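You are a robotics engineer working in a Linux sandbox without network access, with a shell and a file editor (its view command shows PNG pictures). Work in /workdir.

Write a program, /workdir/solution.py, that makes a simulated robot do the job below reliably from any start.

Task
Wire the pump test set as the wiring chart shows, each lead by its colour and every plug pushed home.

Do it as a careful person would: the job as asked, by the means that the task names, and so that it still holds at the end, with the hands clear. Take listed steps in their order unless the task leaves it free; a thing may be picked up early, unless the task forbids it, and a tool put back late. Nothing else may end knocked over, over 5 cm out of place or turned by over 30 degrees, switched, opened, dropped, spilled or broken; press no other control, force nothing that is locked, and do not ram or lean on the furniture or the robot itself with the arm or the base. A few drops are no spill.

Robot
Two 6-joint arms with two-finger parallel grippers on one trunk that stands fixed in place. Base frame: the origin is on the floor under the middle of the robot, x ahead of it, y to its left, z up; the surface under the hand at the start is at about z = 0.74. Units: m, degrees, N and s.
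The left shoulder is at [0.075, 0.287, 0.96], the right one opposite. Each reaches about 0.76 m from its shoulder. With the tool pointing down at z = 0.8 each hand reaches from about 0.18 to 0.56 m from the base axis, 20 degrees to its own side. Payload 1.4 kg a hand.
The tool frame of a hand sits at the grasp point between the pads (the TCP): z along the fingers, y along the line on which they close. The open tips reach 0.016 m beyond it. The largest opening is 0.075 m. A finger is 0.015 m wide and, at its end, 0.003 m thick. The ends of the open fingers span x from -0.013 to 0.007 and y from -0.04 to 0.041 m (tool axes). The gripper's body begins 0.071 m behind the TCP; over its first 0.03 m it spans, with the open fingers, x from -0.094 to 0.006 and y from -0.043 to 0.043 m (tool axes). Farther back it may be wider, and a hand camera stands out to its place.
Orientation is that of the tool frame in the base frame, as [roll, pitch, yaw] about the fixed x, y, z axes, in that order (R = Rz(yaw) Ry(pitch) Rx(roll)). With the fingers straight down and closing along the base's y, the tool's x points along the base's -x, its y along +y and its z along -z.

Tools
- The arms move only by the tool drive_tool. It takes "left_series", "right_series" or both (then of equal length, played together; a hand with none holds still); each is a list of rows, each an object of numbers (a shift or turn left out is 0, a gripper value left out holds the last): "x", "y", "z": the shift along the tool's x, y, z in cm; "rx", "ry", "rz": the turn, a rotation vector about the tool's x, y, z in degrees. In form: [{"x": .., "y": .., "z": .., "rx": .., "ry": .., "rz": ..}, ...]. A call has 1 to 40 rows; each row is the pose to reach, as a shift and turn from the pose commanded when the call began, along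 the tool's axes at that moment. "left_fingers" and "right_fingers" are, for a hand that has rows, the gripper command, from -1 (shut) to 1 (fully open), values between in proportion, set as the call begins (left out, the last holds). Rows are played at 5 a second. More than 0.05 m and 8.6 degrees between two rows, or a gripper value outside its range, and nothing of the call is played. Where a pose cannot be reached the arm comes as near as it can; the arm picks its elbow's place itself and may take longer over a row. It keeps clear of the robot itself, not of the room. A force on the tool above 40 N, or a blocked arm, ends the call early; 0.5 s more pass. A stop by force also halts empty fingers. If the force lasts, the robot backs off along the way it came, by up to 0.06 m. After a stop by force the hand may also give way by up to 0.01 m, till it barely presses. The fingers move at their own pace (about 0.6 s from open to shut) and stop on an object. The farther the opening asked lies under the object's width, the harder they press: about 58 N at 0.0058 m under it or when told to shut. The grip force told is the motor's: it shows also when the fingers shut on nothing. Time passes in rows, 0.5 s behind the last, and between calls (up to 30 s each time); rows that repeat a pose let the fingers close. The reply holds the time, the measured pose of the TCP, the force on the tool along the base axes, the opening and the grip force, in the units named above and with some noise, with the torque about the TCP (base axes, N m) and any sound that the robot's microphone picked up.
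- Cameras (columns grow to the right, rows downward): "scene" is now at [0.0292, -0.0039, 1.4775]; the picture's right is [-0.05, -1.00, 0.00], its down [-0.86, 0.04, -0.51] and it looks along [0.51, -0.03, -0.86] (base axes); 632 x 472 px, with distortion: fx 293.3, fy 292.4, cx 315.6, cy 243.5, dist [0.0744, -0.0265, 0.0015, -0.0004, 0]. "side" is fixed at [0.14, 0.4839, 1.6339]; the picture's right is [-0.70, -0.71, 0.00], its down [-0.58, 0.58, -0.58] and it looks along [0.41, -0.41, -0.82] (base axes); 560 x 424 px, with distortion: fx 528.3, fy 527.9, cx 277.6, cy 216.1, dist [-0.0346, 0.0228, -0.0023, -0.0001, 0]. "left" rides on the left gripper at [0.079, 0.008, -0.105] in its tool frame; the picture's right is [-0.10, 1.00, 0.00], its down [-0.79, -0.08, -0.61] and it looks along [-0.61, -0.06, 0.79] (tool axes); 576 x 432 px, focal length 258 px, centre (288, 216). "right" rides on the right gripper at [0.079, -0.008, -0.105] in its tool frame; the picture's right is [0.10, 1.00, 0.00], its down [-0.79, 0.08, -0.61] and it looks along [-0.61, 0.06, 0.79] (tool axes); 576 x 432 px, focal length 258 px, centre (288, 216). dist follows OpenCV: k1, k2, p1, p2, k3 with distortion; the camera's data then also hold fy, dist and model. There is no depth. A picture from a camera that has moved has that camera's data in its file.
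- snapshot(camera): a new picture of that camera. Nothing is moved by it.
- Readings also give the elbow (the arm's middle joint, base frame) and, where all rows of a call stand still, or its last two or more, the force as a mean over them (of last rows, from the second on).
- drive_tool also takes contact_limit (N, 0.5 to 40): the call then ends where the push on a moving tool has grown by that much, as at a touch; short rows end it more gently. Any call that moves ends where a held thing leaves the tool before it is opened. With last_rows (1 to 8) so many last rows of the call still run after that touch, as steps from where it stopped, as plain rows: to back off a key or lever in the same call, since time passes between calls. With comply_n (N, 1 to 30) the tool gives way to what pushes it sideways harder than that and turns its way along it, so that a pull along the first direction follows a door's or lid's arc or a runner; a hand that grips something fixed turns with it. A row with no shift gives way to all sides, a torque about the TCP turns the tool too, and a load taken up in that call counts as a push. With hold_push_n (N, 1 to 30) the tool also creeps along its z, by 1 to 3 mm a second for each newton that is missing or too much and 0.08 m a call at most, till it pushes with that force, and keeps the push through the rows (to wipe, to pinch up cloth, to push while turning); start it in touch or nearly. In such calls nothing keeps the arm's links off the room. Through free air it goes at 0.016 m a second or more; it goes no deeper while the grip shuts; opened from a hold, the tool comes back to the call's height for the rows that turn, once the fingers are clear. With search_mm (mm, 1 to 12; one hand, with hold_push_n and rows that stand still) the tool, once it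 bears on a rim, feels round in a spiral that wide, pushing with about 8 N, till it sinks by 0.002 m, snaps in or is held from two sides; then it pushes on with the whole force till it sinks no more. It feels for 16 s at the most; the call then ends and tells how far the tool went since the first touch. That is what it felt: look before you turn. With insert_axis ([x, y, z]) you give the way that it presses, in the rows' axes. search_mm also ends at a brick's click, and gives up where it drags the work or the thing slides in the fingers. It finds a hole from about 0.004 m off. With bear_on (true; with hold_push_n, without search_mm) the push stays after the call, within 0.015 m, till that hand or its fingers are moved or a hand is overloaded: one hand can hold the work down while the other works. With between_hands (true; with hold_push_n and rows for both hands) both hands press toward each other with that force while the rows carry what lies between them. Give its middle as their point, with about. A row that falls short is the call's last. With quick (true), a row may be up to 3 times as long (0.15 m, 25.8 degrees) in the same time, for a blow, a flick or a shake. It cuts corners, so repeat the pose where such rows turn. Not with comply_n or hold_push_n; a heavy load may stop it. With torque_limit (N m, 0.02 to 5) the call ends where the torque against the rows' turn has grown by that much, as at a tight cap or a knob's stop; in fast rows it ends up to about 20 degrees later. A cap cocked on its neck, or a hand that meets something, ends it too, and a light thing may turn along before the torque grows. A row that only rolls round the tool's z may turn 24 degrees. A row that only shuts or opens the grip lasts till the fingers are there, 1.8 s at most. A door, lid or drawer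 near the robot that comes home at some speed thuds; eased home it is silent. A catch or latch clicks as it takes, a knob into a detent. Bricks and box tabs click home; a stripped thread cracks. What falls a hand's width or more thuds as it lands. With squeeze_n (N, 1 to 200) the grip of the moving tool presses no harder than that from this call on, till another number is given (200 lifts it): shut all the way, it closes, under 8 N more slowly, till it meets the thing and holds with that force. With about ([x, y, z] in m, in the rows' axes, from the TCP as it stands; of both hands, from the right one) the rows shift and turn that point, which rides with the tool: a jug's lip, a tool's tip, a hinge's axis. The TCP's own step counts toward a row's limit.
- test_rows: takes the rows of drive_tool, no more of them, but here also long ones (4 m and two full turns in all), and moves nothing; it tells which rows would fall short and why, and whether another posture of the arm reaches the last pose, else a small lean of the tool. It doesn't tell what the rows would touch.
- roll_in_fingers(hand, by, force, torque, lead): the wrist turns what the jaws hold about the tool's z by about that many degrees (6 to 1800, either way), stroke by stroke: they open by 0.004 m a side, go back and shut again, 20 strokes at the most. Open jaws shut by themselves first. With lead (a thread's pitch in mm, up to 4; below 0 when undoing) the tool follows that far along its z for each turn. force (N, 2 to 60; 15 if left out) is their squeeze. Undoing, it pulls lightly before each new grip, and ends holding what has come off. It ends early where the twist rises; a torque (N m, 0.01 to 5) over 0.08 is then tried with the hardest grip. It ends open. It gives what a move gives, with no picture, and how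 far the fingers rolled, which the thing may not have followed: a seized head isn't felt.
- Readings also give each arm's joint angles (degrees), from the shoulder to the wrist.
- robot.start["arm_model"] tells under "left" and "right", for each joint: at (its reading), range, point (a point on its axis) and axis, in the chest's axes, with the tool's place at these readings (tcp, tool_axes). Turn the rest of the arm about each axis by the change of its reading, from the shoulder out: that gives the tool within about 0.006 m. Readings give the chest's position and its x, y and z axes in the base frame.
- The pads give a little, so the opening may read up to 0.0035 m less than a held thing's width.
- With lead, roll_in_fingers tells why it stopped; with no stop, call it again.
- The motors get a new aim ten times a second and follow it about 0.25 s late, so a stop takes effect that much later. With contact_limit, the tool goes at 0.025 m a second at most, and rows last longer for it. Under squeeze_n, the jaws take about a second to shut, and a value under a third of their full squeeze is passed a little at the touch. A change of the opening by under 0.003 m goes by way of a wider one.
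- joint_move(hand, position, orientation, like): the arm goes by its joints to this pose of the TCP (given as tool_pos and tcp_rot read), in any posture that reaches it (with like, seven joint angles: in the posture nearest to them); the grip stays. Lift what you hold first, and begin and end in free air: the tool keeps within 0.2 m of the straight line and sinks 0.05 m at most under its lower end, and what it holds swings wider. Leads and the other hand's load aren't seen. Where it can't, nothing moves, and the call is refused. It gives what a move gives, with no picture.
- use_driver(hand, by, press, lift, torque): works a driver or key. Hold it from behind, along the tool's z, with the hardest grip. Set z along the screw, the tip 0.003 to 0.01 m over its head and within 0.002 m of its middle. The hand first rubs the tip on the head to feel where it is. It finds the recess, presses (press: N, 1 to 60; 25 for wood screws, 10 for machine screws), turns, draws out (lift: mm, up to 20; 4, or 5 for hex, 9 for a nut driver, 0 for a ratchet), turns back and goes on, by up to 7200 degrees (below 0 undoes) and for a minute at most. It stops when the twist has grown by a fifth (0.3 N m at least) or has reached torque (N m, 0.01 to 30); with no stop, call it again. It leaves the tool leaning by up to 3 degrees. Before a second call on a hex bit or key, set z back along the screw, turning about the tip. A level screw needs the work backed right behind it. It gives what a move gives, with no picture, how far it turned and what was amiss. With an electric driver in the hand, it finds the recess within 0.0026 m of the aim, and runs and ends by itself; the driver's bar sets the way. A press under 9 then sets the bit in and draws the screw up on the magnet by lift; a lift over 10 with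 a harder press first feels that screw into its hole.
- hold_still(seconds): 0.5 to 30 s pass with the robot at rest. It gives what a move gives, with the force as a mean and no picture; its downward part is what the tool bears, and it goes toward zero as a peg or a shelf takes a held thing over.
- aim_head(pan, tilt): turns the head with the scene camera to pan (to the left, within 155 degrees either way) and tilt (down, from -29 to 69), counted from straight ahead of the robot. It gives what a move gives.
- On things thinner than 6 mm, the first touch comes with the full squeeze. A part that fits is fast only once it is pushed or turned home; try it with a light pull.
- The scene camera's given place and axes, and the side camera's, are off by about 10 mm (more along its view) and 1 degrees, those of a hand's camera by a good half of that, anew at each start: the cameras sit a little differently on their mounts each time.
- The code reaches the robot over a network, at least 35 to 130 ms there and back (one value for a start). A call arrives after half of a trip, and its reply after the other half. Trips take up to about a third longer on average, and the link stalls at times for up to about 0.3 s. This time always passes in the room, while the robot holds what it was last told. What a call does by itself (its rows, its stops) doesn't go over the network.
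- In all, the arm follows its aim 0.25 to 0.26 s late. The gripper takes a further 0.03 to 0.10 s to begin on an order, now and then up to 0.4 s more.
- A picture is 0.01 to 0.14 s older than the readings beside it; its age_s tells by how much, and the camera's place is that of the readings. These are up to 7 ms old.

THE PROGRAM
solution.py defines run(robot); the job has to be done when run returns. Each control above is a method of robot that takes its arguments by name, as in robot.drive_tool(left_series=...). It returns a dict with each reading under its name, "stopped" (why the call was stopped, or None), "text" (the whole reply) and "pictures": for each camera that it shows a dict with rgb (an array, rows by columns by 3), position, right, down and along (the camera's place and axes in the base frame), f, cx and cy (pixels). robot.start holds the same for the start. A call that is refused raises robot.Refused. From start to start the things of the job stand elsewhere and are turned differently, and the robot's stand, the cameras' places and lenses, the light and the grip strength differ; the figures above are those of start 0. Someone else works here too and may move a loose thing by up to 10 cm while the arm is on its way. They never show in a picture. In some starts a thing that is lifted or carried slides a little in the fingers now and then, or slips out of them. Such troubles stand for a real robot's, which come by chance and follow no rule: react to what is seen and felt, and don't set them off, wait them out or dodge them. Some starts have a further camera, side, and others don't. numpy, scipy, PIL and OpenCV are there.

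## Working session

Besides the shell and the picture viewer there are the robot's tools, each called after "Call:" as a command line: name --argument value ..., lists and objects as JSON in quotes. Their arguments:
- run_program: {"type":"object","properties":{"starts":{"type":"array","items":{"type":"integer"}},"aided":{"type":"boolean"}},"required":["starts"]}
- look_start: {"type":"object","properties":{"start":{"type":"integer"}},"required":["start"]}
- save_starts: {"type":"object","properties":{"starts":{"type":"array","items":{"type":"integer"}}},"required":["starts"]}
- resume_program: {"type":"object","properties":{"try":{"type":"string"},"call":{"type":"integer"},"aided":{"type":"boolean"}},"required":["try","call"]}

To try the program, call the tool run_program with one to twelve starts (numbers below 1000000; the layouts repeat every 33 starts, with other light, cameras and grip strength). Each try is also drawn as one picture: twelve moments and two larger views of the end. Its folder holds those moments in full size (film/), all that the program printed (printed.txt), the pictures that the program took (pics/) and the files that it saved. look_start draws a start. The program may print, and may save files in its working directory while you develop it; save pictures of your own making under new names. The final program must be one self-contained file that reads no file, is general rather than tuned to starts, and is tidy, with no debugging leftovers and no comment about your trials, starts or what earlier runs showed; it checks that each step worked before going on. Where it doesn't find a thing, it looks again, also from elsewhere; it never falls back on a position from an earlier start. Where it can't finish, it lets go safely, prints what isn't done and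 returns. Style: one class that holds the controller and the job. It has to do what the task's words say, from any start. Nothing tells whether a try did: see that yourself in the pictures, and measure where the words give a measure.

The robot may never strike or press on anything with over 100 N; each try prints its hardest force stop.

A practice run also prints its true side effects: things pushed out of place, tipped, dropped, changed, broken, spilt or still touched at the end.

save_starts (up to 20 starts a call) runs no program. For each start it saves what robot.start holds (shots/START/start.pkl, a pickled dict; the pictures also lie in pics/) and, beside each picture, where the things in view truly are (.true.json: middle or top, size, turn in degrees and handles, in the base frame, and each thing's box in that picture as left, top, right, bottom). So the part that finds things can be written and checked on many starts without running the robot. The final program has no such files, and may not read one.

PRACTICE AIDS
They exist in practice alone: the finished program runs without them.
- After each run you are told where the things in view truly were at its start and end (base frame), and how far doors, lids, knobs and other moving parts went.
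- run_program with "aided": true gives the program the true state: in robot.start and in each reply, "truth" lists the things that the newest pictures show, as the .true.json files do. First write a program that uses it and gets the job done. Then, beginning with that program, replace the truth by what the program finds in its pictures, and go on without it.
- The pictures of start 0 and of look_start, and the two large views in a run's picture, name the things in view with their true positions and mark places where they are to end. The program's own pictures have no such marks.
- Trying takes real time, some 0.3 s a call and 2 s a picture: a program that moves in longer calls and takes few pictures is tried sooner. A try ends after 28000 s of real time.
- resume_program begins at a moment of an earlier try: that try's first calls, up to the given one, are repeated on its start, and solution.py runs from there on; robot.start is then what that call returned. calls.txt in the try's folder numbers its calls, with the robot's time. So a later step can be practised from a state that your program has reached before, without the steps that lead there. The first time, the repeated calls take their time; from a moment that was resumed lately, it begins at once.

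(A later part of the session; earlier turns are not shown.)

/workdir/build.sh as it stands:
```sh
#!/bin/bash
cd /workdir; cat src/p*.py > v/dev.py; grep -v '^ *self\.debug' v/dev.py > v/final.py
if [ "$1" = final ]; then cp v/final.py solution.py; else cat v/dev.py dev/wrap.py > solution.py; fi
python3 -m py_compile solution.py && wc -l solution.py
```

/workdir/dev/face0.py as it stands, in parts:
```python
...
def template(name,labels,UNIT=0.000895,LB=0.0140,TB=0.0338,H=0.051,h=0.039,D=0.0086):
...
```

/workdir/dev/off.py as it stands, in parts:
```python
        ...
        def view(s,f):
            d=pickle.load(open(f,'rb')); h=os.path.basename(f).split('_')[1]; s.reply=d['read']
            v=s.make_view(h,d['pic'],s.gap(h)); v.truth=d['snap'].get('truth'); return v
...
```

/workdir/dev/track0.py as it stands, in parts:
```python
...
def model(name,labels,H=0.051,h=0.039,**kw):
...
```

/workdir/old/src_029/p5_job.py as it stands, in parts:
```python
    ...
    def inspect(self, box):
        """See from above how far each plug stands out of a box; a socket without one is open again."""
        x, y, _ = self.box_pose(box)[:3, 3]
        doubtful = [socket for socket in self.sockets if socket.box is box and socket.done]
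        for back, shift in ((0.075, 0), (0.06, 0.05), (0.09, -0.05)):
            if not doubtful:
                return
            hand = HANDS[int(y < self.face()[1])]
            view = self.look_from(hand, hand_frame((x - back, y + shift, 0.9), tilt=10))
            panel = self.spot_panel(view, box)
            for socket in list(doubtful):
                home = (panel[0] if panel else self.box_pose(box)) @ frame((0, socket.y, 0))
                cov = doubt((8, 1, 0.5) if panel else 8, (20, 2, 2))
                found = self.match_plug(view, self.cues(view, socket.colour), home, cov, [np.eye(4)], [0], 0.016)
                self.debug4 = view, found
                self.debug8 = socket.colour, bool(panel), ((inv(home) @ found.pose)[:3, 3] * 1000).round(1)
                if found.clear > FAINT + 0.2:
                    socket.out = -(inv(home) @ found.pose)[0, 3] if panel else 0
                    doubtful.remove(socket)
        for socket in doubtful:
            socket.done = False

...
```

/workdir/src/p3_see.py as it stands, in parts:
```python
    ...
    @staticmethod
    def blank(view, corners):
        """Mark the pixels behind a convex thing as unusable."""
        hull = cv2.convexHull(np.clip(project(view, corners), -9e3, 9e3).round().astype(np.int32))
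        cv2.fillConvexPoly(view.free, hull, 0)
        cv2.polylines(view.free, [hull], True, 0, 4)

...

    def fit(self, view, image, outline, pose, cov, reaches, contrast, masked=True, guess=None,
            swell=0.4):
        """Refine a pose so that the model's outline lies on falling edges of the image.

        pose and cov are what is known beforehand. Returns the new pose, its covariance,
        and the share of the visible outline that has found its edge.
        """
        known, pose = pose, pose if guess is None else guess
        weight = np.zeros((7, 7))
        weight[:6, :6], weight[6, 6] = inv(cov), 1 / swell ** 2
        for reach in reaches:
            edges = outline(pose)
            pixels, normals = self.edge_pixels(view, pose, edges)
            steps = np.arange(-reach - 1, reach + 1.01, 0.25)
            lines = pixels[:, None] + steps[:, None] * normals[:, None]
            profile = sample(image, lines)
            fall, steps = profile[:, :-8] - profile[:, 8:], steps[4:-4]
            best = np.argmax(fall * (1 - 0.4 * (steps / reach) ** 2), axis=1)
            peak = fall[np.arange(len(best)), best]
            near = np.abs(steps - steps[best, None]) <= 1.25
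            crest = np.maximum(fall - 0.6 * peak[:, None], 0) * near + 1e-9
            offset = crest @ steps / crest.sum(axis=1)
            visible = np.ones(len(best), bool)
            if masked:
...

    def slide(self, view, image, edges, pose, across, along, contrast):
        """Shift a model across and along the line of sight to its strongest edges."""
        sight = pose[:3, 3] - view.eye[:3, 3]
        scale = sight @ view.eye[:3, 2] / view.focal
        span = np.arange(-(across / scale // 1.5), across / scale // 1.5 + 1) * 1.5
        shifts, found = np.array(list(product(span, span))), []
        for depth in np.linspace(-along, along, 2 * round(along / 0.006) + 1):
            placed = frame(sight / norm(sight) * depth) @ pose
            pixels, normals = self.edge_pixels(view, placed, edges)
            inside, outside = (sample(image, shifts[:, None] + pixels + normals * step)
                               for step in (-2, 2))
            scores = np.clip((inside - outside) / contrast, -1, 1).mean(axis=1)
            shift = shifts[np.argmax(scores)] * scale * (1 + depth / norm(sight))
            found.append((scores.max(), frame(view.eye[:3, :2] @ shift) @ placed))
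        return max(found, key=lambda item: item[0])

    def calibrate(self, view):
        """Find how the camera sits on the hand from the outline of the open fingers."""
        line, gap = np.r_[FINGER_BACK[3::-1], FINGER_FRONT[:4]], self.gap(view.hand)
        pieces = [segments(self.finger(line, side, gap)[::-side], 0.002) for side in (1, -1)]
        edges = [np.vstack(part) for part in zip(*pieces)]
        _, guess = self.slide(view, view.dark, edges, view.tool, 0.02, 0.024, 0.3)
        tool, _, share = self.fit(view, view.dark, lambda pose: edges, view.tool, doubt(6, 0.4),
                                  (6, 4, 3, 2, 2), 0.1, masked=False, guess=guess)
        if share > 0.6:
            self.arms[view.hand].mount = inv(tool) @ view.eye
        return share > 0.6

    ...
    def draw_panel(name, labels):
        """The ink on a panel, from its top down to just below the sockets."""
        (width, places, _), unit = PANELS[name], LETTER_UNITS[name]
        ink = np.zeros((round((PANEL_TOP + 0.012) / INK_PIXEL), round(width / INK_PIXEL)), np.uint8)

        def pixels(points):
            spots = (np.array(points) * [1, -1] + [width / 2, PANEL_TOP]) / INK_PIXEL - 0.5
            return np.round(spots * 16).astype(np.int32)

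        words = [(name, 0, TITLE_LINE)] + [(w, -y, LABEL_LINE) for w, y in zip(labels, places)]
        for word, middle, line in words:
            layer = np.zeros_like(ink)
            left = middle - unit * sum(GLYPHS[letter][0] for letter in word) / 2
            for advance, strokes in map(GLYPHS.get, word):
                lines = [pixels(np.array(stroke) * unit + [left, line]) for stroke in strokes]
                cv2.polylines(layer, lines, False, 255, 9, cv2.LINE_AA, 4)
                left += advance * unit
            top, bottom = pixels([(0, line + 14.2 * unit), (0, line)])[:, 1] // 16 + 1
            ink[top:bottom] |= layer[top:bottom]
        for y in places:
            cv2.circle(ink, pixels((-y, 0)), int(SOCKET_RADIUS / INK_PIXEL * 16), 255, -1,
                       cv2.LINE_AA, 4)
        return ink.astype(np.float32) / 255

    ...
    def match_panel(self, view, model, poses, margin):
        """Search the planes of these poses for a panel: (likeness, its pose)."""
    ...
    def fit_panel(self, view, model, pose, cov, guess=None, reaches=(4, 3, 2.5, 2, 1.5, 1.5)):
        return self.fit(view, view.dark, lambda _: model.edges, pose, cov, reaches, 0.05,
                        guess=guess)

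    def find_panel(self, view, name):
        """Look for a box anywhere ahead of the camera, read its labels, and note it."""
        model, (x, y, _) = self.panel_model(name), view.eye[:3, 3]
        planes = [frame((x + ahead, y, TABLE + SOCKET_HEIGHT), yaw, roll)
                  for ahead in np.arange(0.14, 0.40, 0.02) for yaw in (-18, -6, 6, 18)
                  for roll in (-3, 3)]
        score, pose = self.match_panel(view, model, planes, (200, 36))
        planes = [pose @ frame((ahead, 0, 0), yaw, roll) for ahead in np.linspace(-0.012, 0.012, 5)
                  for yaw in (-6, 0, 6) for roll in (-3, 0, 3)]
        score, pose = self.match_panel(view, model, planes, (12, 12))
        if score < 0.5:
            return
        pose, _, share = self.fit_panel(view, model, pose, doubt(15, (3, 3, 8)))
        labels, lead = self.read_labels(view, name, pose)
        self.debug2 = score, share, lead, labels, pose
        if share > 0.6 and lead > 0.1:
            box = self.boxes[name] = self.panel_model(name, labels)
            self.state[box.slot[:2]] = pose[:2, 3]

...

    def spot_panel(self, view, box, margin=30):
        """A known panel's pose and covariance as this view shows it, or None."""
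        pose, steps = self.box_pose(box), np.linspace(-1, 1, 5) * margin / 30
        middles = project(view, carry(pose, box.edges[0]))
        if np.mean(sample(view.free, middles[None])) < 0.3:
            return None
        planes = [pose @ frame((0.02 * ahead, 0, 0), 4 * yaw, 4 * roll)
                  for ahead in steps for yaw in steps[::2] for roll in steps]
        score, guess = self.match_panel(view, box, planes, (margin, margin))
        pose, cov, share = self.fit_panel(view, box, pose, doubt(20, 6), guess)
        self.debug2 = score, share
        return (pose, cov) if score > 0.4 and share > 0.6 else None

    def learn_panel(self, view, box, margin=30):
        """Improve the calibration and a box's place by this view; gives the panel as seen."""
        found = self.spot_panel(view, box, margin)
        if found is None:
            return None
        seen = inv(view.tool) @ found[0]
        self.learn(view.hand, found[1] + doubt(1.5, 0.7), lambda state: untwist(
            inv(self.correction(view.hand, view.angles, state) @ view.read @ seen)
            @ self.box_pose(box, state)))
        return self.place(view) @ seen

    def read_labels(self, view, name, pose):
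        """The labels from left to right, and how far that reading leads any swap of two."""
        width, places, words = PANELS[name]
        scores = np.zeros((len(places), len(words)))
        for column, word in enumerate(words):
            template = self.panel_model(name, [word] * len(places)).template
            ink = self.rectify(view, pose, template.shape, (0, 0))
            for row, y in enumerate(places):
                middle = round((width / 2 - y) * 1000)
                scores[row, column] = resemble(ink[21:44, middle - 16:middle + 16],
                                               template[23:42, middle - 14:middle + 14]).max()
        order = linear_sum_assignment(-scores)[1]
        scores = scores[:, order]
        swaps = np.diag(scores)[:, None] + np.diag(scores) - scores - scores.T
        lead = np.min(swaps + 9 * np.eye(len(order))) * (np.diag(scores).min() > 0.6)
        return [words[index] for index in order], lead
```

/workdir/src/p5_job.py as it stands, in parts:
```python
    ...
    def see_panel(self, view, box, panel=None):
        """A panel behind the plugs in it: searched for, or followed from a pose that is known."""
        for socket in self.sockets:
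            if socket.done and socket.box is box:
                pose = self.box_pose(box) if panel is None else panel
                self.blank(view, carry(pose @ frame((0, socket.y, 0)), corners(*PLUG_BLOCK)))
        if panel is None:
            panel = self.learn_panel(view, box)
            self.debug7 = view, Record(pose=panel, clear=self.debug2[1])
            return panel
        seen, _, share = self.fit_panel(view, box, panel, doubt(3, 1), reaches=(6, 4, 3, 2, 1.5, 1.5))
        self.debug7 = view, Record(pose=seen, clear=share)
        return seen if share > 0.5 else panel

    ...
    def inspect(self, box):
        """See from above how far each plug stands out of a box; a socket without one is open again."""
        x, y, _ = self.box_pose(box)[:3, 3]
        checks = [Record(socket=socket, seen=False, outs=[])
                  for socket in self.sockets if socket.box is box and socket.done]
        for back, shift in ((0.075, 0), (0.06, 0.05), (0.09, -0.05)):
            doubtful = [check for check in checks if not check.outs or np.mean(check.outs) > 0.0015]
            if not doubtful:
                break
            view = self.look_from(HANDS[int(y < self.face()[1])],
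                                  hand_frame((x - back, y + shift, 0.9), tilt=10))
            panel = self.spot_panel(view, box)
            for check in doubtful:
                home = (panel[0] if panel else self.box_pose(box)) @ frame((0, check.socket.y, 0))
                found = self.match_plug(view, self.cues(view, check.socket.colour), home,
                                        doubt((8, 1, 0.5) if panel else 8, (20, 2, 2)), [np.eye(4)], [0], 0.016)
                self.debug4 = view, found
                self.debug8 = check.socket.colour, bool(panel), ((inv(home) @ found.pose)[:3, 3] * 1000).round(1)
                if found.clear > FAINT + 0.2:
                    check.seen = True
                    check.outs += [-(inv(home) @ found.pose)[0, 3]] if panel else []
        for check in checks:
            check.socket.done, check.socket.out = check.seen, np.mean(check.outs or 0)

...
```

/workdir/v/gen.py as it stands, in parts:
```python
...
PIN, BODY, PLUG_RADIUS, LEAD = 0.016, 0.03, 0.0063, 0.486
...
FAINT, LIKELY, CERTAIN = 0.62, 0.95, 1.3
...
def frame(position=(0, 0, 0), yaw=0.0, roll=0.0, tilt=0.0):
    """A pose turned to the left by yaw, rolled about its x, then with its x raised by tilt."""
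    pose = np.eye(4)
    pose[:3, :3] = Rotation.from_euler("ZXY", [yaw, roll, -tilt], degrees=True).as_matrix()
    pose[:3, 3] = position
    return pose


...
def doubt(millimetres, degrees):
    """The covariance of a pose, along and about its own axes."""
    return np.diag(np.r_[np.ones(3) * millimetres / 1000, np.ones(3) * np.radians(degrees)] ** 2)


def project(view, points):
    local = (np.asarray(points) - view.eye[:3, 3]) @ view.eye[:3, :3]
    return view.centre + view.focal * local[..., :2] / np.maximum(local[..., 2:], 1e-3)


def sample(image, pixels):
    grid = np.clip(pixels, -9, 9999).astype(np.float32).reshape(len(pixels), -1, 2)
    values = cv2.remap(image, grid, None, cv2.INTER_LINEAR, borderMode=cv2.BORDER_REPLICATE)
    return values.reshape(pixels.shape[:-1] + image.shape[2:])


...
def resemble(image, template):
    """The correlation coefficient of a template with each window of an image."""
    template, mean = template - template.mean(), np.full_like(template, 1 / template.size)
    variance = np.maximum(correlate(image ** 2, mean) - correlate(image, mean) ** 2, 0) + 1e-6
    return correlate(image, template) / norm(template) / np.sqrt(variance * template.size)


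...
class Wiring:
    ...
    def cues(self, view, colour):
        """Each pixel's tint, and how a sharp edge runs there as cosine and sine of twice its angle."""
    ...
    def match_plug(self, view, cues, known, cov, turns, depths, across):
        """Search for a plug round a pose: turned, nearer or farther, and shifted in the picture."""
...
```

```bash
cd /workdir && cp -r src old/src_034pre && python3 - <<'EOF'
import re
def sub(path, old, new, count=1):
    t = open(path).read()
    assert t.count(old) >= 1, (path, old)
    if count == 1: assert t.count(old) == 1, (path, old, t.count(old))
    open(path, 'w').write(t.replace(old, new))

p = 'src/p5_job.py'
sub(p, """                self.debug8 = check.socket.colour, bool(panel), ((inv(home) @ found.pose)[:3, 3] * 1000).round(1)
                if found.clear > FAINT + 0.2:
                    check.seen = True
                    check.outs += [-(inv(home) @ found.pose)[0, 3]] if panel else []
""", """                self.debug8 = check.socket.colour, bool(panel), ((inv(home) @ found.pose)[:3, 3] * 1000).round(1)
                deep, aside, _ = (inv(home) @ found.pose)[:3, 3]
                if found.clear > FAINT + 0.2 and not (panel and max(deep, abs(aside)) > 0.005):
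                    check.seen = True
                    check.outs += [-deep] if panel else []
""")
sub(p, """            panel = self.learn_panel(view, box)
            self.debug7 = view, Record(pose=panel, clear=self.debug2[1])
            return panel
""", """            return self.learn_panel(view, box)
""")
p = 'src/p3_see.py'
sub(p, """    def blank(view, corners):
        \"\"\"Mark the pixels behind a convex thing as unusable.\"\"\"
        hull = cv2.convexHull(np.clip(project(view, corners), -9e3, 9e3).round().astype(np.int32))""",
"""    def blank(view, points):
        \"\"\"Mark the pixels behind a convex thing as unusable.\"\"\"
        hull = cv2.convexHull(np.clip(project(view, points), -9e3, 9e3).round().astype(np.int32))""")
sub(p, """    def fit(self, view, image, outline, pose, cov, reaches, contrast, masked=True, guess=None,
            swell=0.4):
        \"\"\"Refine a pose so that the model's outline lies on falling edges of the image.

        pose and cov are what is known beforehand. Returns the new pose, its covariance,
        and the share of the visible outline that has found its edge.
        \"\"\"
        known, pose = pose, pose if guess is None else guess
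        weight = np.zeros((7, 7))
        weight[:6, :6], weight[6, 6] = inv(cov), 1 / swell ** 2
        for reach in reaches:
            edges = outline(pose)
""", """    def fit(self, view, edges, pose, cov, reaches, contrast, masked=True, guess=None):
        \"\"\"Refine a pose so that the outline of a dark model lies on the picture's edges.

        pose and cov are what is known beforehand; a seventh unknown is how blur swells the outline.
        Returns the new pose, its covariance, and the share of the outline that has found its edge.
        \"\"\"
        known, pose = pose, pose if guess is None else guess
        weight = np.zeros((7, 7))
        weight[:6, :6], weight[6, 6] = inv(cov), 1 / 0.4 ** 2
        for reach in reaches:
""")
sub(p, "profile = sample(image, lines)", "profile = sample(view.dark, lines)")
sub(p, "def slide(self, view, image, edges, pose, across, along, contrast):", "def slide(self, view, edges, pose, across, along, contrast):")
sub(p, """            inside, outside = (sample(image, shifts[:, None] + pixels + normals * step)
                               for step in (-2, 2))""", """            inside, outside = (sample(view.dark, shifts[:, None] + pixels + normals * step)
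                               for step in (-2, 2))""")
sub(p, """        return max(found, key=lambda item: item[0])

    def calibrate""", """        return max(found, key=lambda item: item[0])[1]

    def calibrate""")
sub(p, """        _, guess = self.slide(view, view.dark, edges, view.tool, 0.02, 0.024, 0.3)
        tool, _, share = self.fit(view, view.dark, lambda pose: edges, view.tool, doubt(6, 0.4),
                                  (6, 4, 3, 2, 2), 0.1, masked=False, guess=guess)""",
"""        guess = self.slide(view, edges, view.tool, 0.02, 0.024, 0.3)
        tool, _, share = self.fit(view, edges, view.tool, doubt(6, 0.4), (6, 4, 3, 2, 2), 0.1,
                                  masked=False, guess=guess)""")
sub(p, """        return self.fit(view, view.dark, lambda _: model.edges, pose, cov, reaches, 0.05,
                        guess=guess)""", """        return self.fit(view, model.edges, pose, cov, reaches, 0.05, guess=guess)""")
sub(p, """        for word, middle, line in words:
            layer = np.zeros_like(ink)
            left = middle - unit""", """        for word, centre, line in words:
            layer = np.zeros_like(ink)
            left = centre - unit""")
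sub(p, """                middle = round((width / 2 - y) * 1000)
                scores[row, column] = resemble(ink[21:44, middle - 16:middle + 16],
                                               template[23:42, middle - 14:middle + 14]).max()""",
"""                centre = round((width / 2 - y) * 1000)
                scores[row, column] = resemble(ink[21:44, centre - 16:centre + 16],
                                               template[23:42, centre - 14:centre + 14]).max()""")
sub(p, "def spot_panel(self, view, box, margin=30):", "def spot_panel(self, view, box):")
sub(p, "np.linspace(-1, 1, 5) * margin / 30", "np.linspace(-1, 1, 5)")
sub(p, "self.match_panel(view, box, planes, (margin, margin))", "self.match_panel(view, box, planes, (30, 30))")
sub(p, "def learn_panel(self, view, box, margin=30):", "def learn_panel(self, view, box):")
sub(p, "self.spot_panel(view, box, margin)", "self.spot_panel(view, box)")
sub(p, """        score, pose = self.match_panel(view, model, planes, (200, 36))""", """        _, pose = self.match_panel(view, model, planes, (200, 36))""")
EOF
grep -n "self.fit(\|self.slide(\|\.fit(" src/*.py dev/*.py | head -20; cat src/p*.py | grep -v '^ *self\.debug' | awk 'length > 110 {print length": "$0}'; cat src/p*.py | grep -v '^ *self\.debug' | awk 'length > 100' | wc -l
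```

```text
src/p3_see.py:116:        guess = self.slide(view, edges, view.tool, 0.02, 0.024, 0.3)
src/p3_see.py:117:        tool, _, share = self.fit(view, edges, view.tool, doubt(6, 0.4), (6, 4, 3, 2, 2), 0.1,
src/p3_see.py:186:        return self.fit(view, model.edges, pose, cov, reaches, 0.05, guess=guess)
112:         lacking = min(end * (LEAD - 0.02) - side * (plug.pose[1, 3] - divide) for end, plug in zip(ends, plugs))
116:                          wish=frame(((x + plugs[-1].pose[0, 3]) / 2, divide + side * (LEAD - 0.005), 0), side * 90))
112:                                         doubt((8, 1, 0.5) if panel else 8, (20, 2, 2)), [np.eye(4)], [0], 0.016)
46
```

```bash
cd /workdir && python3 - <<'EOF'
def sub(path, old, new, count=1):
    t = open(path).read()
    assert t.count(old) == 1, (path, old, t.count(old))
    open(path, 'w').write(t.replace(old, new))
p = 'src/p5_job.py'
sub(p, """        lacking = min(end * (LEAD - 0.02) - side * (plug.pose[1, 3] - divide) for end, plug in zip(ends, plugs))
        if ends[-1] and lacking > 0.025 and draws < 4:
            yield Record(rank=-9 - 30 * (face - x), plug=plugs[-1], socket=None, name=(colour, "draw"),
                         wish=frame(((x + plugs[-1].pose[0, 3]) / 2, divide + side * (LEAD - 0.005), 0), side * 90))
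""", """        lacking = min(end * (LEAD - 0.02) - side * (plug.pose[1, 3] - divide)
                      for end, plug in zip(ends, plugs))
        if ends[-1] and lacking > 0.025 and draws < 4:
            place = (x + plugs[-1].pose[0, 3]) / 2, divide + side * (LEAD - 0.005), 0
            yield Record(rank=-9 - 30 * (face - x), plug=plugs[-1], socket=None, name=(colour, "draw"),
                         wish=frame(place, side * 90))
""")
sub(p, """                found = self.match_plug(view, self.cues(view, check.socket.colour), home,
                                        doubt((8, 1, 0.5) if panel else 8, (20, 2, 2)), [np.eye(4)], [0], 0.016)
""", """                cov = doubt((8, 1, 0.5) if panel else 8, (20, 2, 2))
                found = self.match_plug(view, self.cues(view, check.socket.colour), home, cov,
                                        [np.eye(4)], [0], 0.016)
""")
EOF
./build.sh && cp -r src old/src_034
```

```text
1578 solution.py
```

Call:
run_program --starts '[81,88,85,66,67,68,70,71,73,74,75,76]' --aided true

```text
start 81: the program ran to its end; ended at 841 s after 618 calls; force stops 0; side effects: none; picture: runs/034_start81/film.png
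truly, at the start (base frame, m): blue patch lead middle [0.303, -0.146, 0.743]; blue plug middle [0.291, 0.082, 0.746], turned 3.0 degrees; blue plug middle [0.316, -0.373, 0.746], turned 3.0 degrees; red patch lead middle [0.324, 0.099, 0.743]; red plug middle [0.306, 0.326, 0.746], turned 4.0 degrees; red plug middle [0.342, -0.129, 0.746], turned 4.0 degrees; yellow patch lead middle [0.366, 0.01, 0.743]; yellow plug middle [0.365, 0.238, 0.746], turned 0.0 degrees; yellow plug middle [0.368, -0.218, 0.746], turned 0.0 degrees; black patch lead middle [0.388, 0.096, 0.743]; black plug middle [0.375, 0.324, 0.746], turned 3.0 degrees; black plug middle [0.4, -0.131, 0.746], turned 3.0 degrees; brown patch lead middle [0.467, 0.045, 0.743]; brown plug middle [0.467, 0.273, 0.746], turned 0.0 degrees; brown plug middle [0.467, -0.183, 0.746], turned 0.0 degrees
truly, at the end (base frame, m): blue patch lead middle [0.383, -0.134, 0.765]; blue plug middle [0.498, -0.04, 0.785], turned -90.0 degrees; blue plug middle [0.498, -0.218, 0.785], turned 92.0 degrees; red patch lead middle [0.385, 0.19, 0.765]; red plug middle [0.498, 0.291, 0.785], turned -91.0 degrees; red plug middle [0.498, 0.1, 0.785], turned 92.0 degrees; yellow patch lead middle [0.384, -0.175, 0.764]; yellow plug middle [0.498, -0.08, 0.785], turned -88.0 degrees; yellow plug middle [0.498, -0.26, 0.785], turned 90.0 degrees; black patch lead middle [0.385, 0.149, 0.764]; black plug middle [0.498, 0.249, 0.785], turned -91.0 degrees; black plug middle [0.498, 0.06, 0.785], turned 90.0 degrees; brown patch lead middle [0.409, -0.153, 0.77]; brown plug middle [0.498, 0.0, 0.785], turned -90.0 degrees; brown plug middle [0.498, -0.302, 0.785], turned 89.0 degrees; torn diaphragm middle [0.34, 0.59, 0.749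], turned -20.0 degrees
All five leads are plugged in as the chart shows.
calls 617 done 10 cpu 113

start 88: the program ran to its end; ended at 819 s after 563 calls; force stops 0; side effects: none; picture: runs/034_start88/film.png
truly, at the start (base frame, m): blue patch lead middle [0.253, 0.009, 0.743]; blue plug middle [0.258, 0.237, 0.746], turned -1.0 degrees; blue plug middle [0.249, -0.219, 0.746], turned -1.0 degrees; red patch lead middle [0.276, 0.107, 0.743]; red plug middle [0.272, 0.335, 0.746], turned 1.0 degrees; red plug middle [0.279, -0.121, 0.746], turned 1.0 degrees; yellow patch lead middle [0.341, -0.086, 0.743]; yellow plug middle [0.322, 0.141, 0.746], turned 5.0 degrees; yellow plug middle [0.361, -0.313, 0.746], turned 5.0 degrees; black patch lead middle [0.409, 0.116, 0.743]; black plug middle [0.386, 0.343, 0.746], turned 6.0 degrees; black plug middle [0.432, -0.111, 0.746], turned 6.0 degrees; brown patch lead middle [0.394, -0.029, 0.743]; brown plug middle [0.386, 0.199, 0.746], turned 2.0 degrees; brown plug middle [0.401, -0.257, 0.746], turned 2.0 degrees
truly, at the end (base frame, m): blue patch lead middle [0.333, -0.135, 0.765]; blue plug middle [0.448, -0.04, 0.785], turned -88.0 degrees; blue plug middle [0.448, -0.218, 0.785], turned 89.0 degrees; red patch lead middle [0.335, 0.19, 0.766]; red plug middle [0.448, 0.291, 0.785], turned -91.0 degrees; red plug middle [0.448, 0.1, 0.785], turned 90.0 degrees; yellow patch lead middle [0.334, -0.176, 0.764]; yellow plug middle [0.448, -0.08, 0.785], turned -88.0 degrees; yellow plug middle [0.448, -0.26, 0.785], turned 89.0 degrees; black patch lead middle [0.335, 0.149, 0.764]; black plug middle [0.448, 0.249, 0.785], turned -91.0 degrees; black plug middle [0.448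, 0.06, 0.785], turned 90.0 degrees; brown patch lead middle [0.359, -0.153, 0.77]; brown plug middle [0.448, 0.0, 0.785], turned -89.0 degrees; brown plug middle [0.448, -0.302, 0.785], turned 90.0 degrees; torn diaphragm middle [0.29, 0.59, 0.749], turned -20.0 degrees
All five leads are plugged in as the chart shows.
calls 562 done 10 cpu 112

start 85: the program ran to its end; ended at 1571 s after 1175 calls; force stops 0; side effects: none; picture: runs/034_start85/film.png
truly, at the start (base frame, m): blue patch lead middle [0.302, -0.011, 0.743]; blue plug middle [0.309, 0.217, 0.746], turned -2.0 degrees; blue plug middle [0.295, -0.239, 0.746], turned -2.0 degrees; red patch lead middle [0.349, 0.027, 0.743]; red plug middle [0.361, 0.254, 0.746], turned -3.0 degrees; red plug middle [0.337, -0.201, 0.746], turned -3.0 degrees; yellow patch lead middle [0.36, -0.136, 0.743]; yellow plug middle [0.384, 0.09, 0.746], turned -6.0 degrees; yellow plug middle [0.336, -0.363, 0.746], turned -6.0 degrees; black patch lead middle [0.461, 0.109, 0.743]; black plug middle [0.448, 0.337, 0.746], turned 4.0 degrees; black plug middle [0.477, -0.118, 0.747], turned 6.0 degrees; brown patch lead middle [0.472, -0.06, 0.743]; brown plug middle [0.447, 0.165, 0.747], turned 11.0 degrees; brown plug middle [0.483, -0.288, 0.746], turned 3.0 degrees
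truly, at the end (base frame, m): blue patch lead middle [0.384, -0.184, 0.764]; blue plug middle [0.498, -0.09, 0.785], turned -90.0 degrees; blue plug middle [0.498, -0.268, 0.785], turned 89.0 degrees; red patch lead middle [0.384, 0.143, 0.765]; red plug middle [0.498, 0.241, 0.785], turned -88.0 degrees; red plug middle [0.498, 0.05, 0.785], turned 92.0 degrees; yellow patch lead middle [0.383, -0.225, 0.767]; yellow plug middle [0.498, -0.13, 0.785], turned -90.0 degrees; yellow plug middle [0.498, -0.31, 0.785], turned -88.0 degrees; black patch lead middle [0.387, 0.117, 0.766]; black plug middle [0.498, 0.199, 0.785], turned -90.0 degrees; black plug middle [0.498, 0.01, 0.785], turned -92.0 degrees; brown patch lead middle [0.437, -0.198, 0.772]; brown plug middle [0.498, -0.051, 0.785], turned -89.0 degrees; brown plug middle [0.498, -0.352, 0.785], turned -92.0 degrees; torn diaphragm middle [0.34, 0.54, 0.749], turned -20.0 degrees
All five leads are plugged in as the chart shows.
calls 1174 done 10 cpu 270

start 66: the program ran to its end; ended at 962 s after 716 calls; force stops 0; side effects: none; picture: runs/034_start66/film.png
truly, at the start (base frame, m): blue patch lead middle [0.295, -0.019, 0.743]; blue plug middle [0.296, 0.209, 0.746], turned 0.0 degrees; blue plug middle [0.295, -0.247, 0.746], turned 0.0 degrees; red patch lead middle [0.35, 0.039, 0.743]; red plug middle [0.356, 0.267, 0.746], turned -1.0 degrees; red plug middle [0.344, -0.189, 0.746], turned -1.0 degrees; yellow patch lead middle [0.371, -0.074, 0.743]; yellow plug middle [0.375, 0.153, 0.746], turned -1.0 degrees; yellow plug middle [0.367, -0.302, 0.746], turned -1.0 degrees; black patch lead middle [0.407, 0.067, 0.743]; black plug middle [0.42, 0.295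, 0.746], turned -3.0 degrees; black plug middle [0.394, -0.16, 0.746], turned -3.0 degrees; brown patch lead middle [0.457, -0.117, 0.743]; brown plug middle [0.475, 0.11, 0.746], turned -4.0 degrees; brown plug middle [0.439, -0.344, 0.746], turned -4.0 degrees
truly, at the end (base frame, m): blue patch lead middle [0.383, -0.135, 0.765]; blue plug middle [0.498, -0.04, 0.785], turned -88.0 degrees; blue plug middle [0.498, -0.218, 0.785], turned 89.0 degrees; red patch lead middle [0.385, 0.19, 0.766]; red plug middle [0.498, 0.291, 0.785], turned -91.0 degrees; red plug middle [0.498, 0.1, 0.785], turned 92.0 degrees; yellow patch lead middle [0.384, -0.175, 0.764]; yellow plug middle [0.498, -0.08, 0.785], turned -88.0 degrees; yellow plug middle [0.498, -0.26, 0.785], turned 90.0 degrees; black patch lead middle [0.385, 0.149, 0.764]; black plug middle [0.498, 0.249, 0.785], turned -90.0 degrees; black plug middle [0.498, 0.06, 0.785], turned 90.0 degrees; brown patch lead middle [0.409, -0.153, 0.77]; brown plug middle [0.498, 0.0, 0.785], turned -89.0 degrees; brown plug middle [0.498, -0.302, 0.785], turned 89.0 degrees; torn diaphragm middle [0.34, 0.59, 0.749], turned -20.0 degrees
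All five leads are plugged in as the chart shows.
calls 715 done 10 cpu 123

start 67: the program ran to its end; ended at 981 s after 730 calls; force stops 0; side effects: none; picture: runs/034_start67/film.png
truly, at the start (base frame, m): blue patch lead middle [0.316, -0.106, 0.743]; blue plug middle [0.317, 0.122, 0.746], turned 0.0 degrees; blue plug middle [0.315, -0.334, 0.746], turned 0.0 degrees; red patch lead middle [0.349, -0.016, 0.743]; red plug middle [0.348, 0.212, 0.746], turned 0.0 degrees; red plug middle [0.35, -0.244, 0.746], turned 0.0 degrees; yellow patch lead middle [0.374, -0.124, 0.743]; yellow plug middle [0.384, 0.104, 0.746], turned -3.0 degrees; yellow plug middle [0.363, -0.352, 0.746], turned -3.0 degrees; black patch lead middle [0.451, 0.031, 0.743]; black plug middle [0.439, 0.258, 0.746], turned 3.0 degrees; black plug middle [0.463, -0.197, 0.746], turned 3.0 degrees; brown patch lead middle [0.47, -0.061, 0.743]; brown plug middle [0.46, 0.167, 0.746], turned 3.0 degrees; brown plug middle [0.48, -0.289, 0.746], turned 3.0 degrees
truly, at the end (base frame, m): blue patch lead middle [0.383, -0.185, 0.765]; blue plug middle [0.498, -0.09, 0.785], turned -90.0 degrees; blue plug middle [0.498, -0.268, 0.785], turned 90.0 degrees; red patch lead middle [0.386, 0.14, 0.763]; red plug middle [0.498, 0.241, 0.785], turned -89.0 degrees; red plug middle [0.498, 0.05, 0.785], turned 91.0 degrees; yellow patch lead middle [0.384, -0.226, 0.764]; yellow plug middle [0.498, -0.13, 0.785], turned -89.0 degrees; yellow plug middle [0.498, -0.31, 0.785], turned 91.0 degrees; black patch lead middle [0.413, 0.076, 0.771]; black plug middle [0.498, 0.199, 0.785], turned 91.0 degrees; black plug middle [0.498, 0.01, 0.785], turned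 -90.0 degrees; brown patch lead middle [0.409, -0.203, 0.769]; brown plug middle [0.498, -0.051, 0.785], turned -88.0 degrees; brown plug middle [0.498, -0.352, 0.785], turned 89.0 degrees; torn diaphragm middle [0.34, 0.54, 0.749], turned -20.0 degrees
All five leads are plugged in as the chart shows.
calls 729 done 10 cpu 125

start 68: the program ran to its end; ended at 990 s after 725 calls; force stops 0; side effects: none; picture: runs/034_start68/film.png
truly, at the start (base frame, m): blue patch lead middle [0.264, -0.164, 0.743]; blue plug middle [0.26, 0.064, 0.746], turned 1.0 degrees; blue plug middle [0.267, -0.392, 0.746], turned 1.0 degrees; red patch lead middle [0.308, 0.084, 0.743]; red plug middle [0.33, 0.31, 0.746], turned -6.0 degrees; red plug middle [0.285, -0.143, 0.746], turned -6.0 degrees; yellow patch lead middle [0.324, -0.108, 0.743]; yellow plug middle [0.332, 0.119, 0.746], turned -2.0 degrees; yellow plug middle [0.317, -0.336, 0.746], turned -2.0 degrees; black patch lead middle [0.409, 0.047, 0.743]; black plug middle [0.427, 0.274, 0.746], turned -6.0 degrees; black plug middle [0.424, -0.177, 0.746], turned 10.0 degrees; brown patch lead middle [0.386, -0.073, 0.744]; brown plug middle [0.408, 0.153, 0.746], turned -9.0 degrees; brown plug middle [0.402, -0.298, 0.746], turned 13.0 degrees
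truly, at the end (base frame, m): blue patch lead middle [0.333, -0.185, 0.765]; blue plug middle [0.448, -0.09, 0.785], turned -90.0 degrees; blue plug middle [0.448, -0.268, 0.785], turned 89.0 degrees; red patch lead middle [0.335, 0.14, 0.765]; red plug middle [0.448, 0.241, 0.785], turned -88.0 degrees; red plug middle [0.448, 0.05, 0.785], turned 91.0 degrees; yellow patch lead middle [0.334, -0.226, 0.764]; yellow plug middle [0.448, -0.13, 0.785], turned -90.0 degrees; yellow plug middle [0.448, -0.31, 0.785], turned 89.0 degrees; black patch lead middle [0.335, 0.099, 0.764]; black plug middle [0.448, 0.199, 0.785], turned -90.0 degrees; black plug middle [0.448, 0.01, 0.785], turned 90.0 degrees; brown patch lead middle [0.359, -0.206, 0.767]; brown plug middle [0.448, -0.051, 0.785], turned -87.0 degrees; brown plug middle [0.448, -0.352, 0.785], turned 90.0 degrees; torn diaphragm middle [0.29, 0.54, 0.749], turned -20.0 degrees
All five leads are plugged in as the chart shows.
calls 724 done 10 cpu 125

start 70: the program ran to its end; ended at 1093 s after 772 calls; force stops 0; side effects: none; picture: runs/034_start70/film.png
truly, at the start (base frame, m): blue patch lead middle [0.308, -0.038, 0.743]; blue plug middle [0.31, 0.19, 0.746], turned -1.0 degrees; blue plug middle [0.306, -0.266, 0.746], turned -1.0 degrees; red patch lead middle [0.339, 0.088, 0.743]; red plug middle [0.347, 0.316, 0.746], turned -2.0 degrees; red plug middle [0.332, -0.14, 0.746], turned -2.0 degrees; yellow patch lead middle [0.384, -0.034, 0.743]; yellow plug middle [0.381, 0.194, 0.746], turned 1.0 degrees; yellow plug middle [0.387, -0.262, 0.746], turned 1.0 degrees; black patch lead middle [0.457, 0.047, 0.744]; black plug middle [0.431, 0.274, 0.746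], turned -175.0 degrees; black plug middle [0.483, -0.18, 0.746], turned 2.0 degrees; brown patch lead middle [0.459, -0.029, 0.743]; brown plug middle [0.473, 0.198, 0.746], turned -4.0 degrees; brown plug middle [0.455, -0.257, 0.746], turned 1.0 degrees
truly, at the end (base frame, m): blue patch lead middle [0.383, -0.135, 0.765]; blue plug middle [0.498, -0.04, 0.785], turned -88.0 degrees; blue plug middle [0.498, -0.218, 0.785], turned 90.0 degrees; red patch lead middle [0.385, 0.19, 0.765]; red plug middle [0.498, 0.291, 0.785], turned -91.0 degrees; red plug middle [0.498, 0.1, 0.785], turned 91.0 degrees; yellow patch lead middle [0.384, -0.176, 0.764]; yellow plug middle [0.498, -0.08, 0.785], turned -88.0 degrees; yellow plug middle [0.498, -0.26, 0.785], turned 92.0 degrees; black patch lead middle [0.385, 0.148, 0.765]; black plug middle [0.498, 0.249, 0.785], turned -90.0 degrees; black plug middle [0.498, 0.06, 0.785], turned 90.0 degrees; brown patch lead middle [0.409, -0.153, 0.769]; brown plug middle [0.498, 0.0, 0.785], turned -88.0 degrees; brown plug middle [0.498, -0.302, 0.785], turned 89.0 degrees; torn diaphragm middle [0.34, 0.59, 0.749], turned -20.0 degrees
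All five leads are plugged in as the chart shows.
calls 771 done 10 cpu 198

start 71: the program ran to its end; ended at 987 s after 727 calls; force stops 0; side effects: none; picture: runs/034_start71/film.png
truly, at the start (base frame, m): blue patch lead middle [0.316, -0.043, 0.744]; blue plug middle [0.301, 0.184, 0.746], turned 4.0 degrees; blue plug middle [0.329, -0.27, 0.746], turned 4.0 degrees; red patch lead middle [0.322, 0.079, 0.744]; red plug middle [0.316, 0.306, 0.746], turned 1.0 degrees; red plug middle [0.327, -0.149, 0.746], turned -1.0 degrees; yellow patch lead middle [0.391, -0.069, 0.743]; yellow plug middle [0.383, 0.159, 0.746], turned 2.0 degrees; yellow plug middle [0.4, -0.297, 0.746], turned 2.0 degrees; black patch lead middle [0.456, 0.056, 0.743]; black plug middle [0.43, 0.283, 0.746], turned 5.0 degrees; black plug middle [0.481, -0.17, 0.746], turned 6.0 degrees; brown patch lead middle [0.436, -0.052, 0.743]; brown plug middle [0.419, 0.174, 0.746], turned 8.0 degrees; brown plug middle [0.436, -0.28, 0.746], turned -1.0 degrees
truly, at the end (base frame, m): blue patch lead middle [0.384, -0.134, 0.764]; blue plug middle [0.498, -0.04, 0.785], turned -90.0 degrees; blue plug middle [0.498, -0.218, 0.785], turned 91.0 degrees; red patch lead middle [0.385, 0.189, 0.766]; red plug middle [0.498, 0.291, 0.785], turned -91.0 degrees; red plug middle [0.498, 0.1, 0.785], turned 90.0 degrees; yellow patch lead middle [0.383, -0.175, 0.766]; yellow plug middle [0.498, -0.08, 0.785], turned -90.0 degrees; yellow plug middle [0.498, -0.26, 0.785], turned 89.0 degrees; black patch lead middle [0.385, 0.148, 0.765]; black plug middle [0.498, 0.249, 0.785], turned -90.0 degrees; black plug middle [0.498, 0.06, 0.785], turned 90.0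 degrees; brown patch lead middle [0.409, -0.153, 0.769]; brown plug middle [0.498, 0.0, 0.785], turned -88.0 degrees; brown plug middle [0.498, -0.302, 0.785], turned 92.0 degrees; torn diaphragm middle [0.34, 0.59, 0.749], turned -20.0 degrees
All five leads are plugged in as the chart shows.
calls 726 done 10 cpu 154

start 73: the program ran to its end; ended at 2219 s after 1503 calls; force stops 0; side effects: none; picture: runs/034_start73/film.png
truly, at the start (base frame, m): blue patch lead middle [0.276, -0.064, 0.743]; blue plug middle [0.344, 0.145, 0.746], turned -36.0 degrees; blue plug middle [0.299, -0.284, 0.746], turned -163.0 degrees; red patch lead middle [0.318, -0.003, 0.743]; red plug middle [0.309, 0.225, 0.746], turned 3.0 degrees; red plug middle [0.33, -0.231, 0.746], turned 2.0 degrees; yellow patch lead middle [0.406, -0.148, 0.743]; yellow plug middle [0.378, 0.076, 0.746], turned 15.0 degrees; yellow plug middle [0.42, -0.374, 0.746], turned 6.0 degrees; black patch lead middle [0.384, 0.01, 0.743]; black plug middle [0.367, 0.237, 0.746], turned 6.0 degrees; black plug middle [0.41, -0.215, 0.746], turned 11.0 degrees; brown patch lead middle [0.466, 0.039, 0.743]; brown plug middle [0.474, 0.267, 0.746], turned -2.0 degrees; brown plug middle [0.459, -0.189, 0.746], turned -2.0 degrees
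truly, at the end (base frame, m): blue patch lead middle [0.382, -0.133, 0.767]; blue plug middle [0.498, -0.04, 0.785], turned -90.0 degrees; blue plug middle [0.498, -0.218, 0.785], turned -90.0 degrees; red patch lead middle [0.389, 0.073, 0.765]; red plug middle [0.498, 0.0, 0.785], turned -89.0 degrees; red plug middle [0.498, 0.1, 0.785], turned 92.0 degrees; yellow patch lead middle [0.384, -0.174, 0.764]; yellow plug middle [0.498, -0.08, 0.785], turned -90.0 degrees; yellow plug middle [0.498, -0.26, 0.785], turned -90.0 degrees; black patch lead middle [0.385, 0.149, 0.765]; black plug middle [0.498, 0.249, 0.785], turned -90.0 degrees; black plug middle [0.498, 0.06, 0.785], turned 91.0 degrees; brown patch lead middle [0.444, -0.266, 0.777]; brown plug middle [0.497, -0.302, 0.785], turned -90.0 degrees; brown plug middle [0.438, -0.374, 0.753], turned 90.0 degrees; scrap tray middle [0.475, 0.51, 0.752], turned -90.0 degrees
CAP
calls 1502 done 9 cpu 372

start 74: the program ran to its end; ended at 849 s after 631 calls; force stops 1, the hardest at 40 N; side effects: none; picture: runs/034_start74/film.png
truly, at the start (base frame, m): blue patch lead middle [0.241, 0.02, 0.743]; blue plug middle [0.243, 0.248, 0.746], turned 0.0 degrees; blue plug middle [0.239, -0.208, 0.746], turned 0.0 degrees; red patch lead middle [0.292, 0.094, 0.743]; red plug middle [0.296, 0.322, 0.746], turned -1.0 degrees; red plug middle [0.289, -0.134, 0.746], turned -1.0 degrees; yellow patch lead middle [0.323, -0.036, 0.743]; yellow plug middle [0.337, 0.192, 0.746], turned -3.0 degrees; yellow plug middle [0.31, -0.263, 0.746], turned -3.0 degrees; black patch lead middle [0.367, 0.055, 0.743]; black plug middle [0.383, 0.282, 0.746], turned -4.0 degrees; black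 plug middle [0.351, -0.172, 0.746], turned -4.0 degrees; brown patch lead middle [0.419, -0.039, 0.743]; brown plug middle [0.426, 0.189, 0.746], turned -2.0 degrees; brown plug middle [0.412, -0.267, 0.746], turned -2.0 degrees
truly, at the end (base frame, m): blue patch lead middle [0.333, -0.134, 0.765]; blue plug middle [0.448, -0.04, 0.785], turned -90.0 degrees; blue plug middle [0.448, -0.218, 0.785], turned 91.0 degrees; red patch lead middle [0.335, 0.19, 0.766]; red plug middle [0.448, 0.291, 0.785], turned -91.0 degrees; red plug middle [0.448, 0.1, 0.785], turned 91.0 degrees; yellow patch lead middle [0.334, -0.176, 0.764]; yellow plug middle [0.448, -0.08, 0.785], turned -90.0 degrees; yellow plug middle [0.448, -0.26, 0.785], turned 92.0 degrees; black patch lead middle [0.335, 0.149, 0.764]; black plug middle [0.448, 0.249, 0.785], turned -90.0 degrees; black plug middle [0.448, 0.06, 0.785], turned 91.0 degrees; brown patch lead middle [0.359, -0.153, 0.77]; brown plug middle [0.448, 0.0, 0.785], turned -89.0 degrees; brown plug middle [0.448, -0.302, 0.785], turned 89.0 degrees; torn diaphragm middle [0.29, 0.59, 0.749], turned -20.0 degrees
All five leads are plugged in as the chart shows.
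calls 630 done 10 cpu 112

start 75: the program ran to its end; ended at 956 s after 683 calls; force stops 1, the hardest at 40 N; side effects: none; picture: runs/034_start75/film.png
truly, at the start (base frame, m): blue patch lead middle [0.249, -0.161, 0.743]; blue plug middle [0.245, 0.067, 0.746], turned 1.0 degrees; blue plug middle [0.254, -0.389, 0.746], turned 1.0 degrees; red patch lead middle [0.271, -0.01, 0.743]; red plug middle [0.25, 0.216, 0.746], turned 5.0 degrees; red plug middle [0.293, -0.237, 0.746], turned 5.0 degrees; yellow patch lead middle [0.313, -0.118, 0.743]; yellow plug middle [0.322, 0.109, 0.746], turned -2.0 degrees; yellow plug middle [0.305, -0.346, 0.746], turned -2.0 degrees; black patch lead middle [0.364, -0.004, 0.744]; black plug middle [0.344, 0.222, 0.746], turned 0.0 degrees; black plug middle [0.422, -0.223, 0.746], turned 19.0 degrees; brown patch lead middle [0.384, -0.077, 0.743]; brown plug middle [0.384, 0.143, 0.746], turned 13.0 degrees; brown plug middle [0.388, -0.296, 0.746], turned 16.0 degrees
truly, at the end (base frame, m): blue patch lead middle [0.333, -0.234, 0.766]; blue plug middle [0.448, -0.14, 0.785], turned -90.0 degrees; blue plug middle [0.448, -0.318, 0.785], turned 89.0 degrees; red patch lead middle [0.335, 0.09, 0.765]; red plug middle [0.448, 0.191, 0.785], turned -91.0 degrees; red plug middle [0.448, 0.0, 0.785], turned 92.0 degrees; yellow patch lead middle [0.334, -0.275, 0.764]; yellow plug middle [0.448, -0.18, 0.785], turned -90.0 degrees; yellow plug middle [0.448, -0.36, 0.785], turned 92.0 degrees; black patch lead middle [0.335, 0.049, 0.763]; black plug middle [0.448, 0.149, 0.785], turned -88.0 degrees; black plug middle [0.448, -0.04, 0.785], turned 91.0 degrees; brown patch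 lead middle [0.359, -0.253, 0.77]; brown plug middle [0.448, -0.1, 0.785], turned -90.0 degrees; brown plug middle [0.448, -0.402, 0.785], turned 89.0 degrees; torn diaphragm middle [0.29, 0.49, 0.749], turned -20.0 degrees
All five leads are plugged in as the chart shows.
calls 682 done 10 cpu 152

start 76: the program ran to its end; ended at 1082 s after 749 calls; force stops 0; side effects: none; picture: runs/034_start76/film.png
truly, at the start (base frame, m): blue patch lead middle [0.33, -0.071, 0.743]; blue plug middle [0.296, 0.145, 0.747], turned 27.0 degrees; blue plug middle [0.322, -0.296, 0.746], turned 1.0 degrees; red patch lead middle [0.325, 0.119, 0.744]; red plug middle [0.295, 0.345, 0.746], turned 5.0 degrees; red plug middle [0.361, -0.106, 0.747], turned 2.0 degrees; yellow patch lead middle [0.375, -0.071, 0.743]; yellow plug middle [0.375, 0.157, 0.746], turned 0.0 degrees; yellow plug middle [0.374, -0.299, 0.746], turned 0.0 degrees; black patch lead middle [0.431, 0.108, 0.744]; black plug middle [0.388, 0.332, 0.746], turned 10.0 degrees; black plug middle [0.47, -0.116, 0.746], turned 10.0 degrees; brown patch lead middle [0.439, 0.0, 0.743]; brown plug middle [0.441, 0.228, 0.746], turned 0.0 degrees; brown plug middle [0.437, -0.228, 0.746], turned 0.0 degrees
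truly, at the end (base frame, m): blue patch lead middle [0.383, -0.134, 0.765]; blue plug middle [0.498, -0.04, 0.785], turned -90.0 degrees; blue plug middle [0.498, -0.218, 0.785], turned 93.0 degrees; red patch lead middle [0.386, 0.189, 0.765]; red plug middle [0.498, 0.291, 0.785], turned -91.0 degrees; red plug middle [0.498, 0.1, 0.785], turned 90.0 degrees; yellow patch lead middle [0.384, -0.175, 0.764]; yellow plug middle [0.498, -0.08, 0.785], turned -88.0 degrees; yellow plug middle [0.498, -0.26, 0.785], turned 90.0 degrees; black patch lead middle [0.385, 0.149, 0.764]; black plug middle [0.498, 0.249, 0.785], turned -90.0 degrees; black plug middle [0.498, 0.06, 0.785], turned 90.0 degrees; brown patch lead middle [0.409, -0.153, 0.77]; brown plug middle [0.498, 0.0, 0.785], turned -90.0 degrees; brown plug middle [0.498, -0.302, 0.785], turned 90.0 degrees; torn diaphragm middle [0.34, 0.59, 0.749], turned -20.0 degrees
All five leads are plugged in as the chart shows.
calls 748 done 10 cpu 164
```

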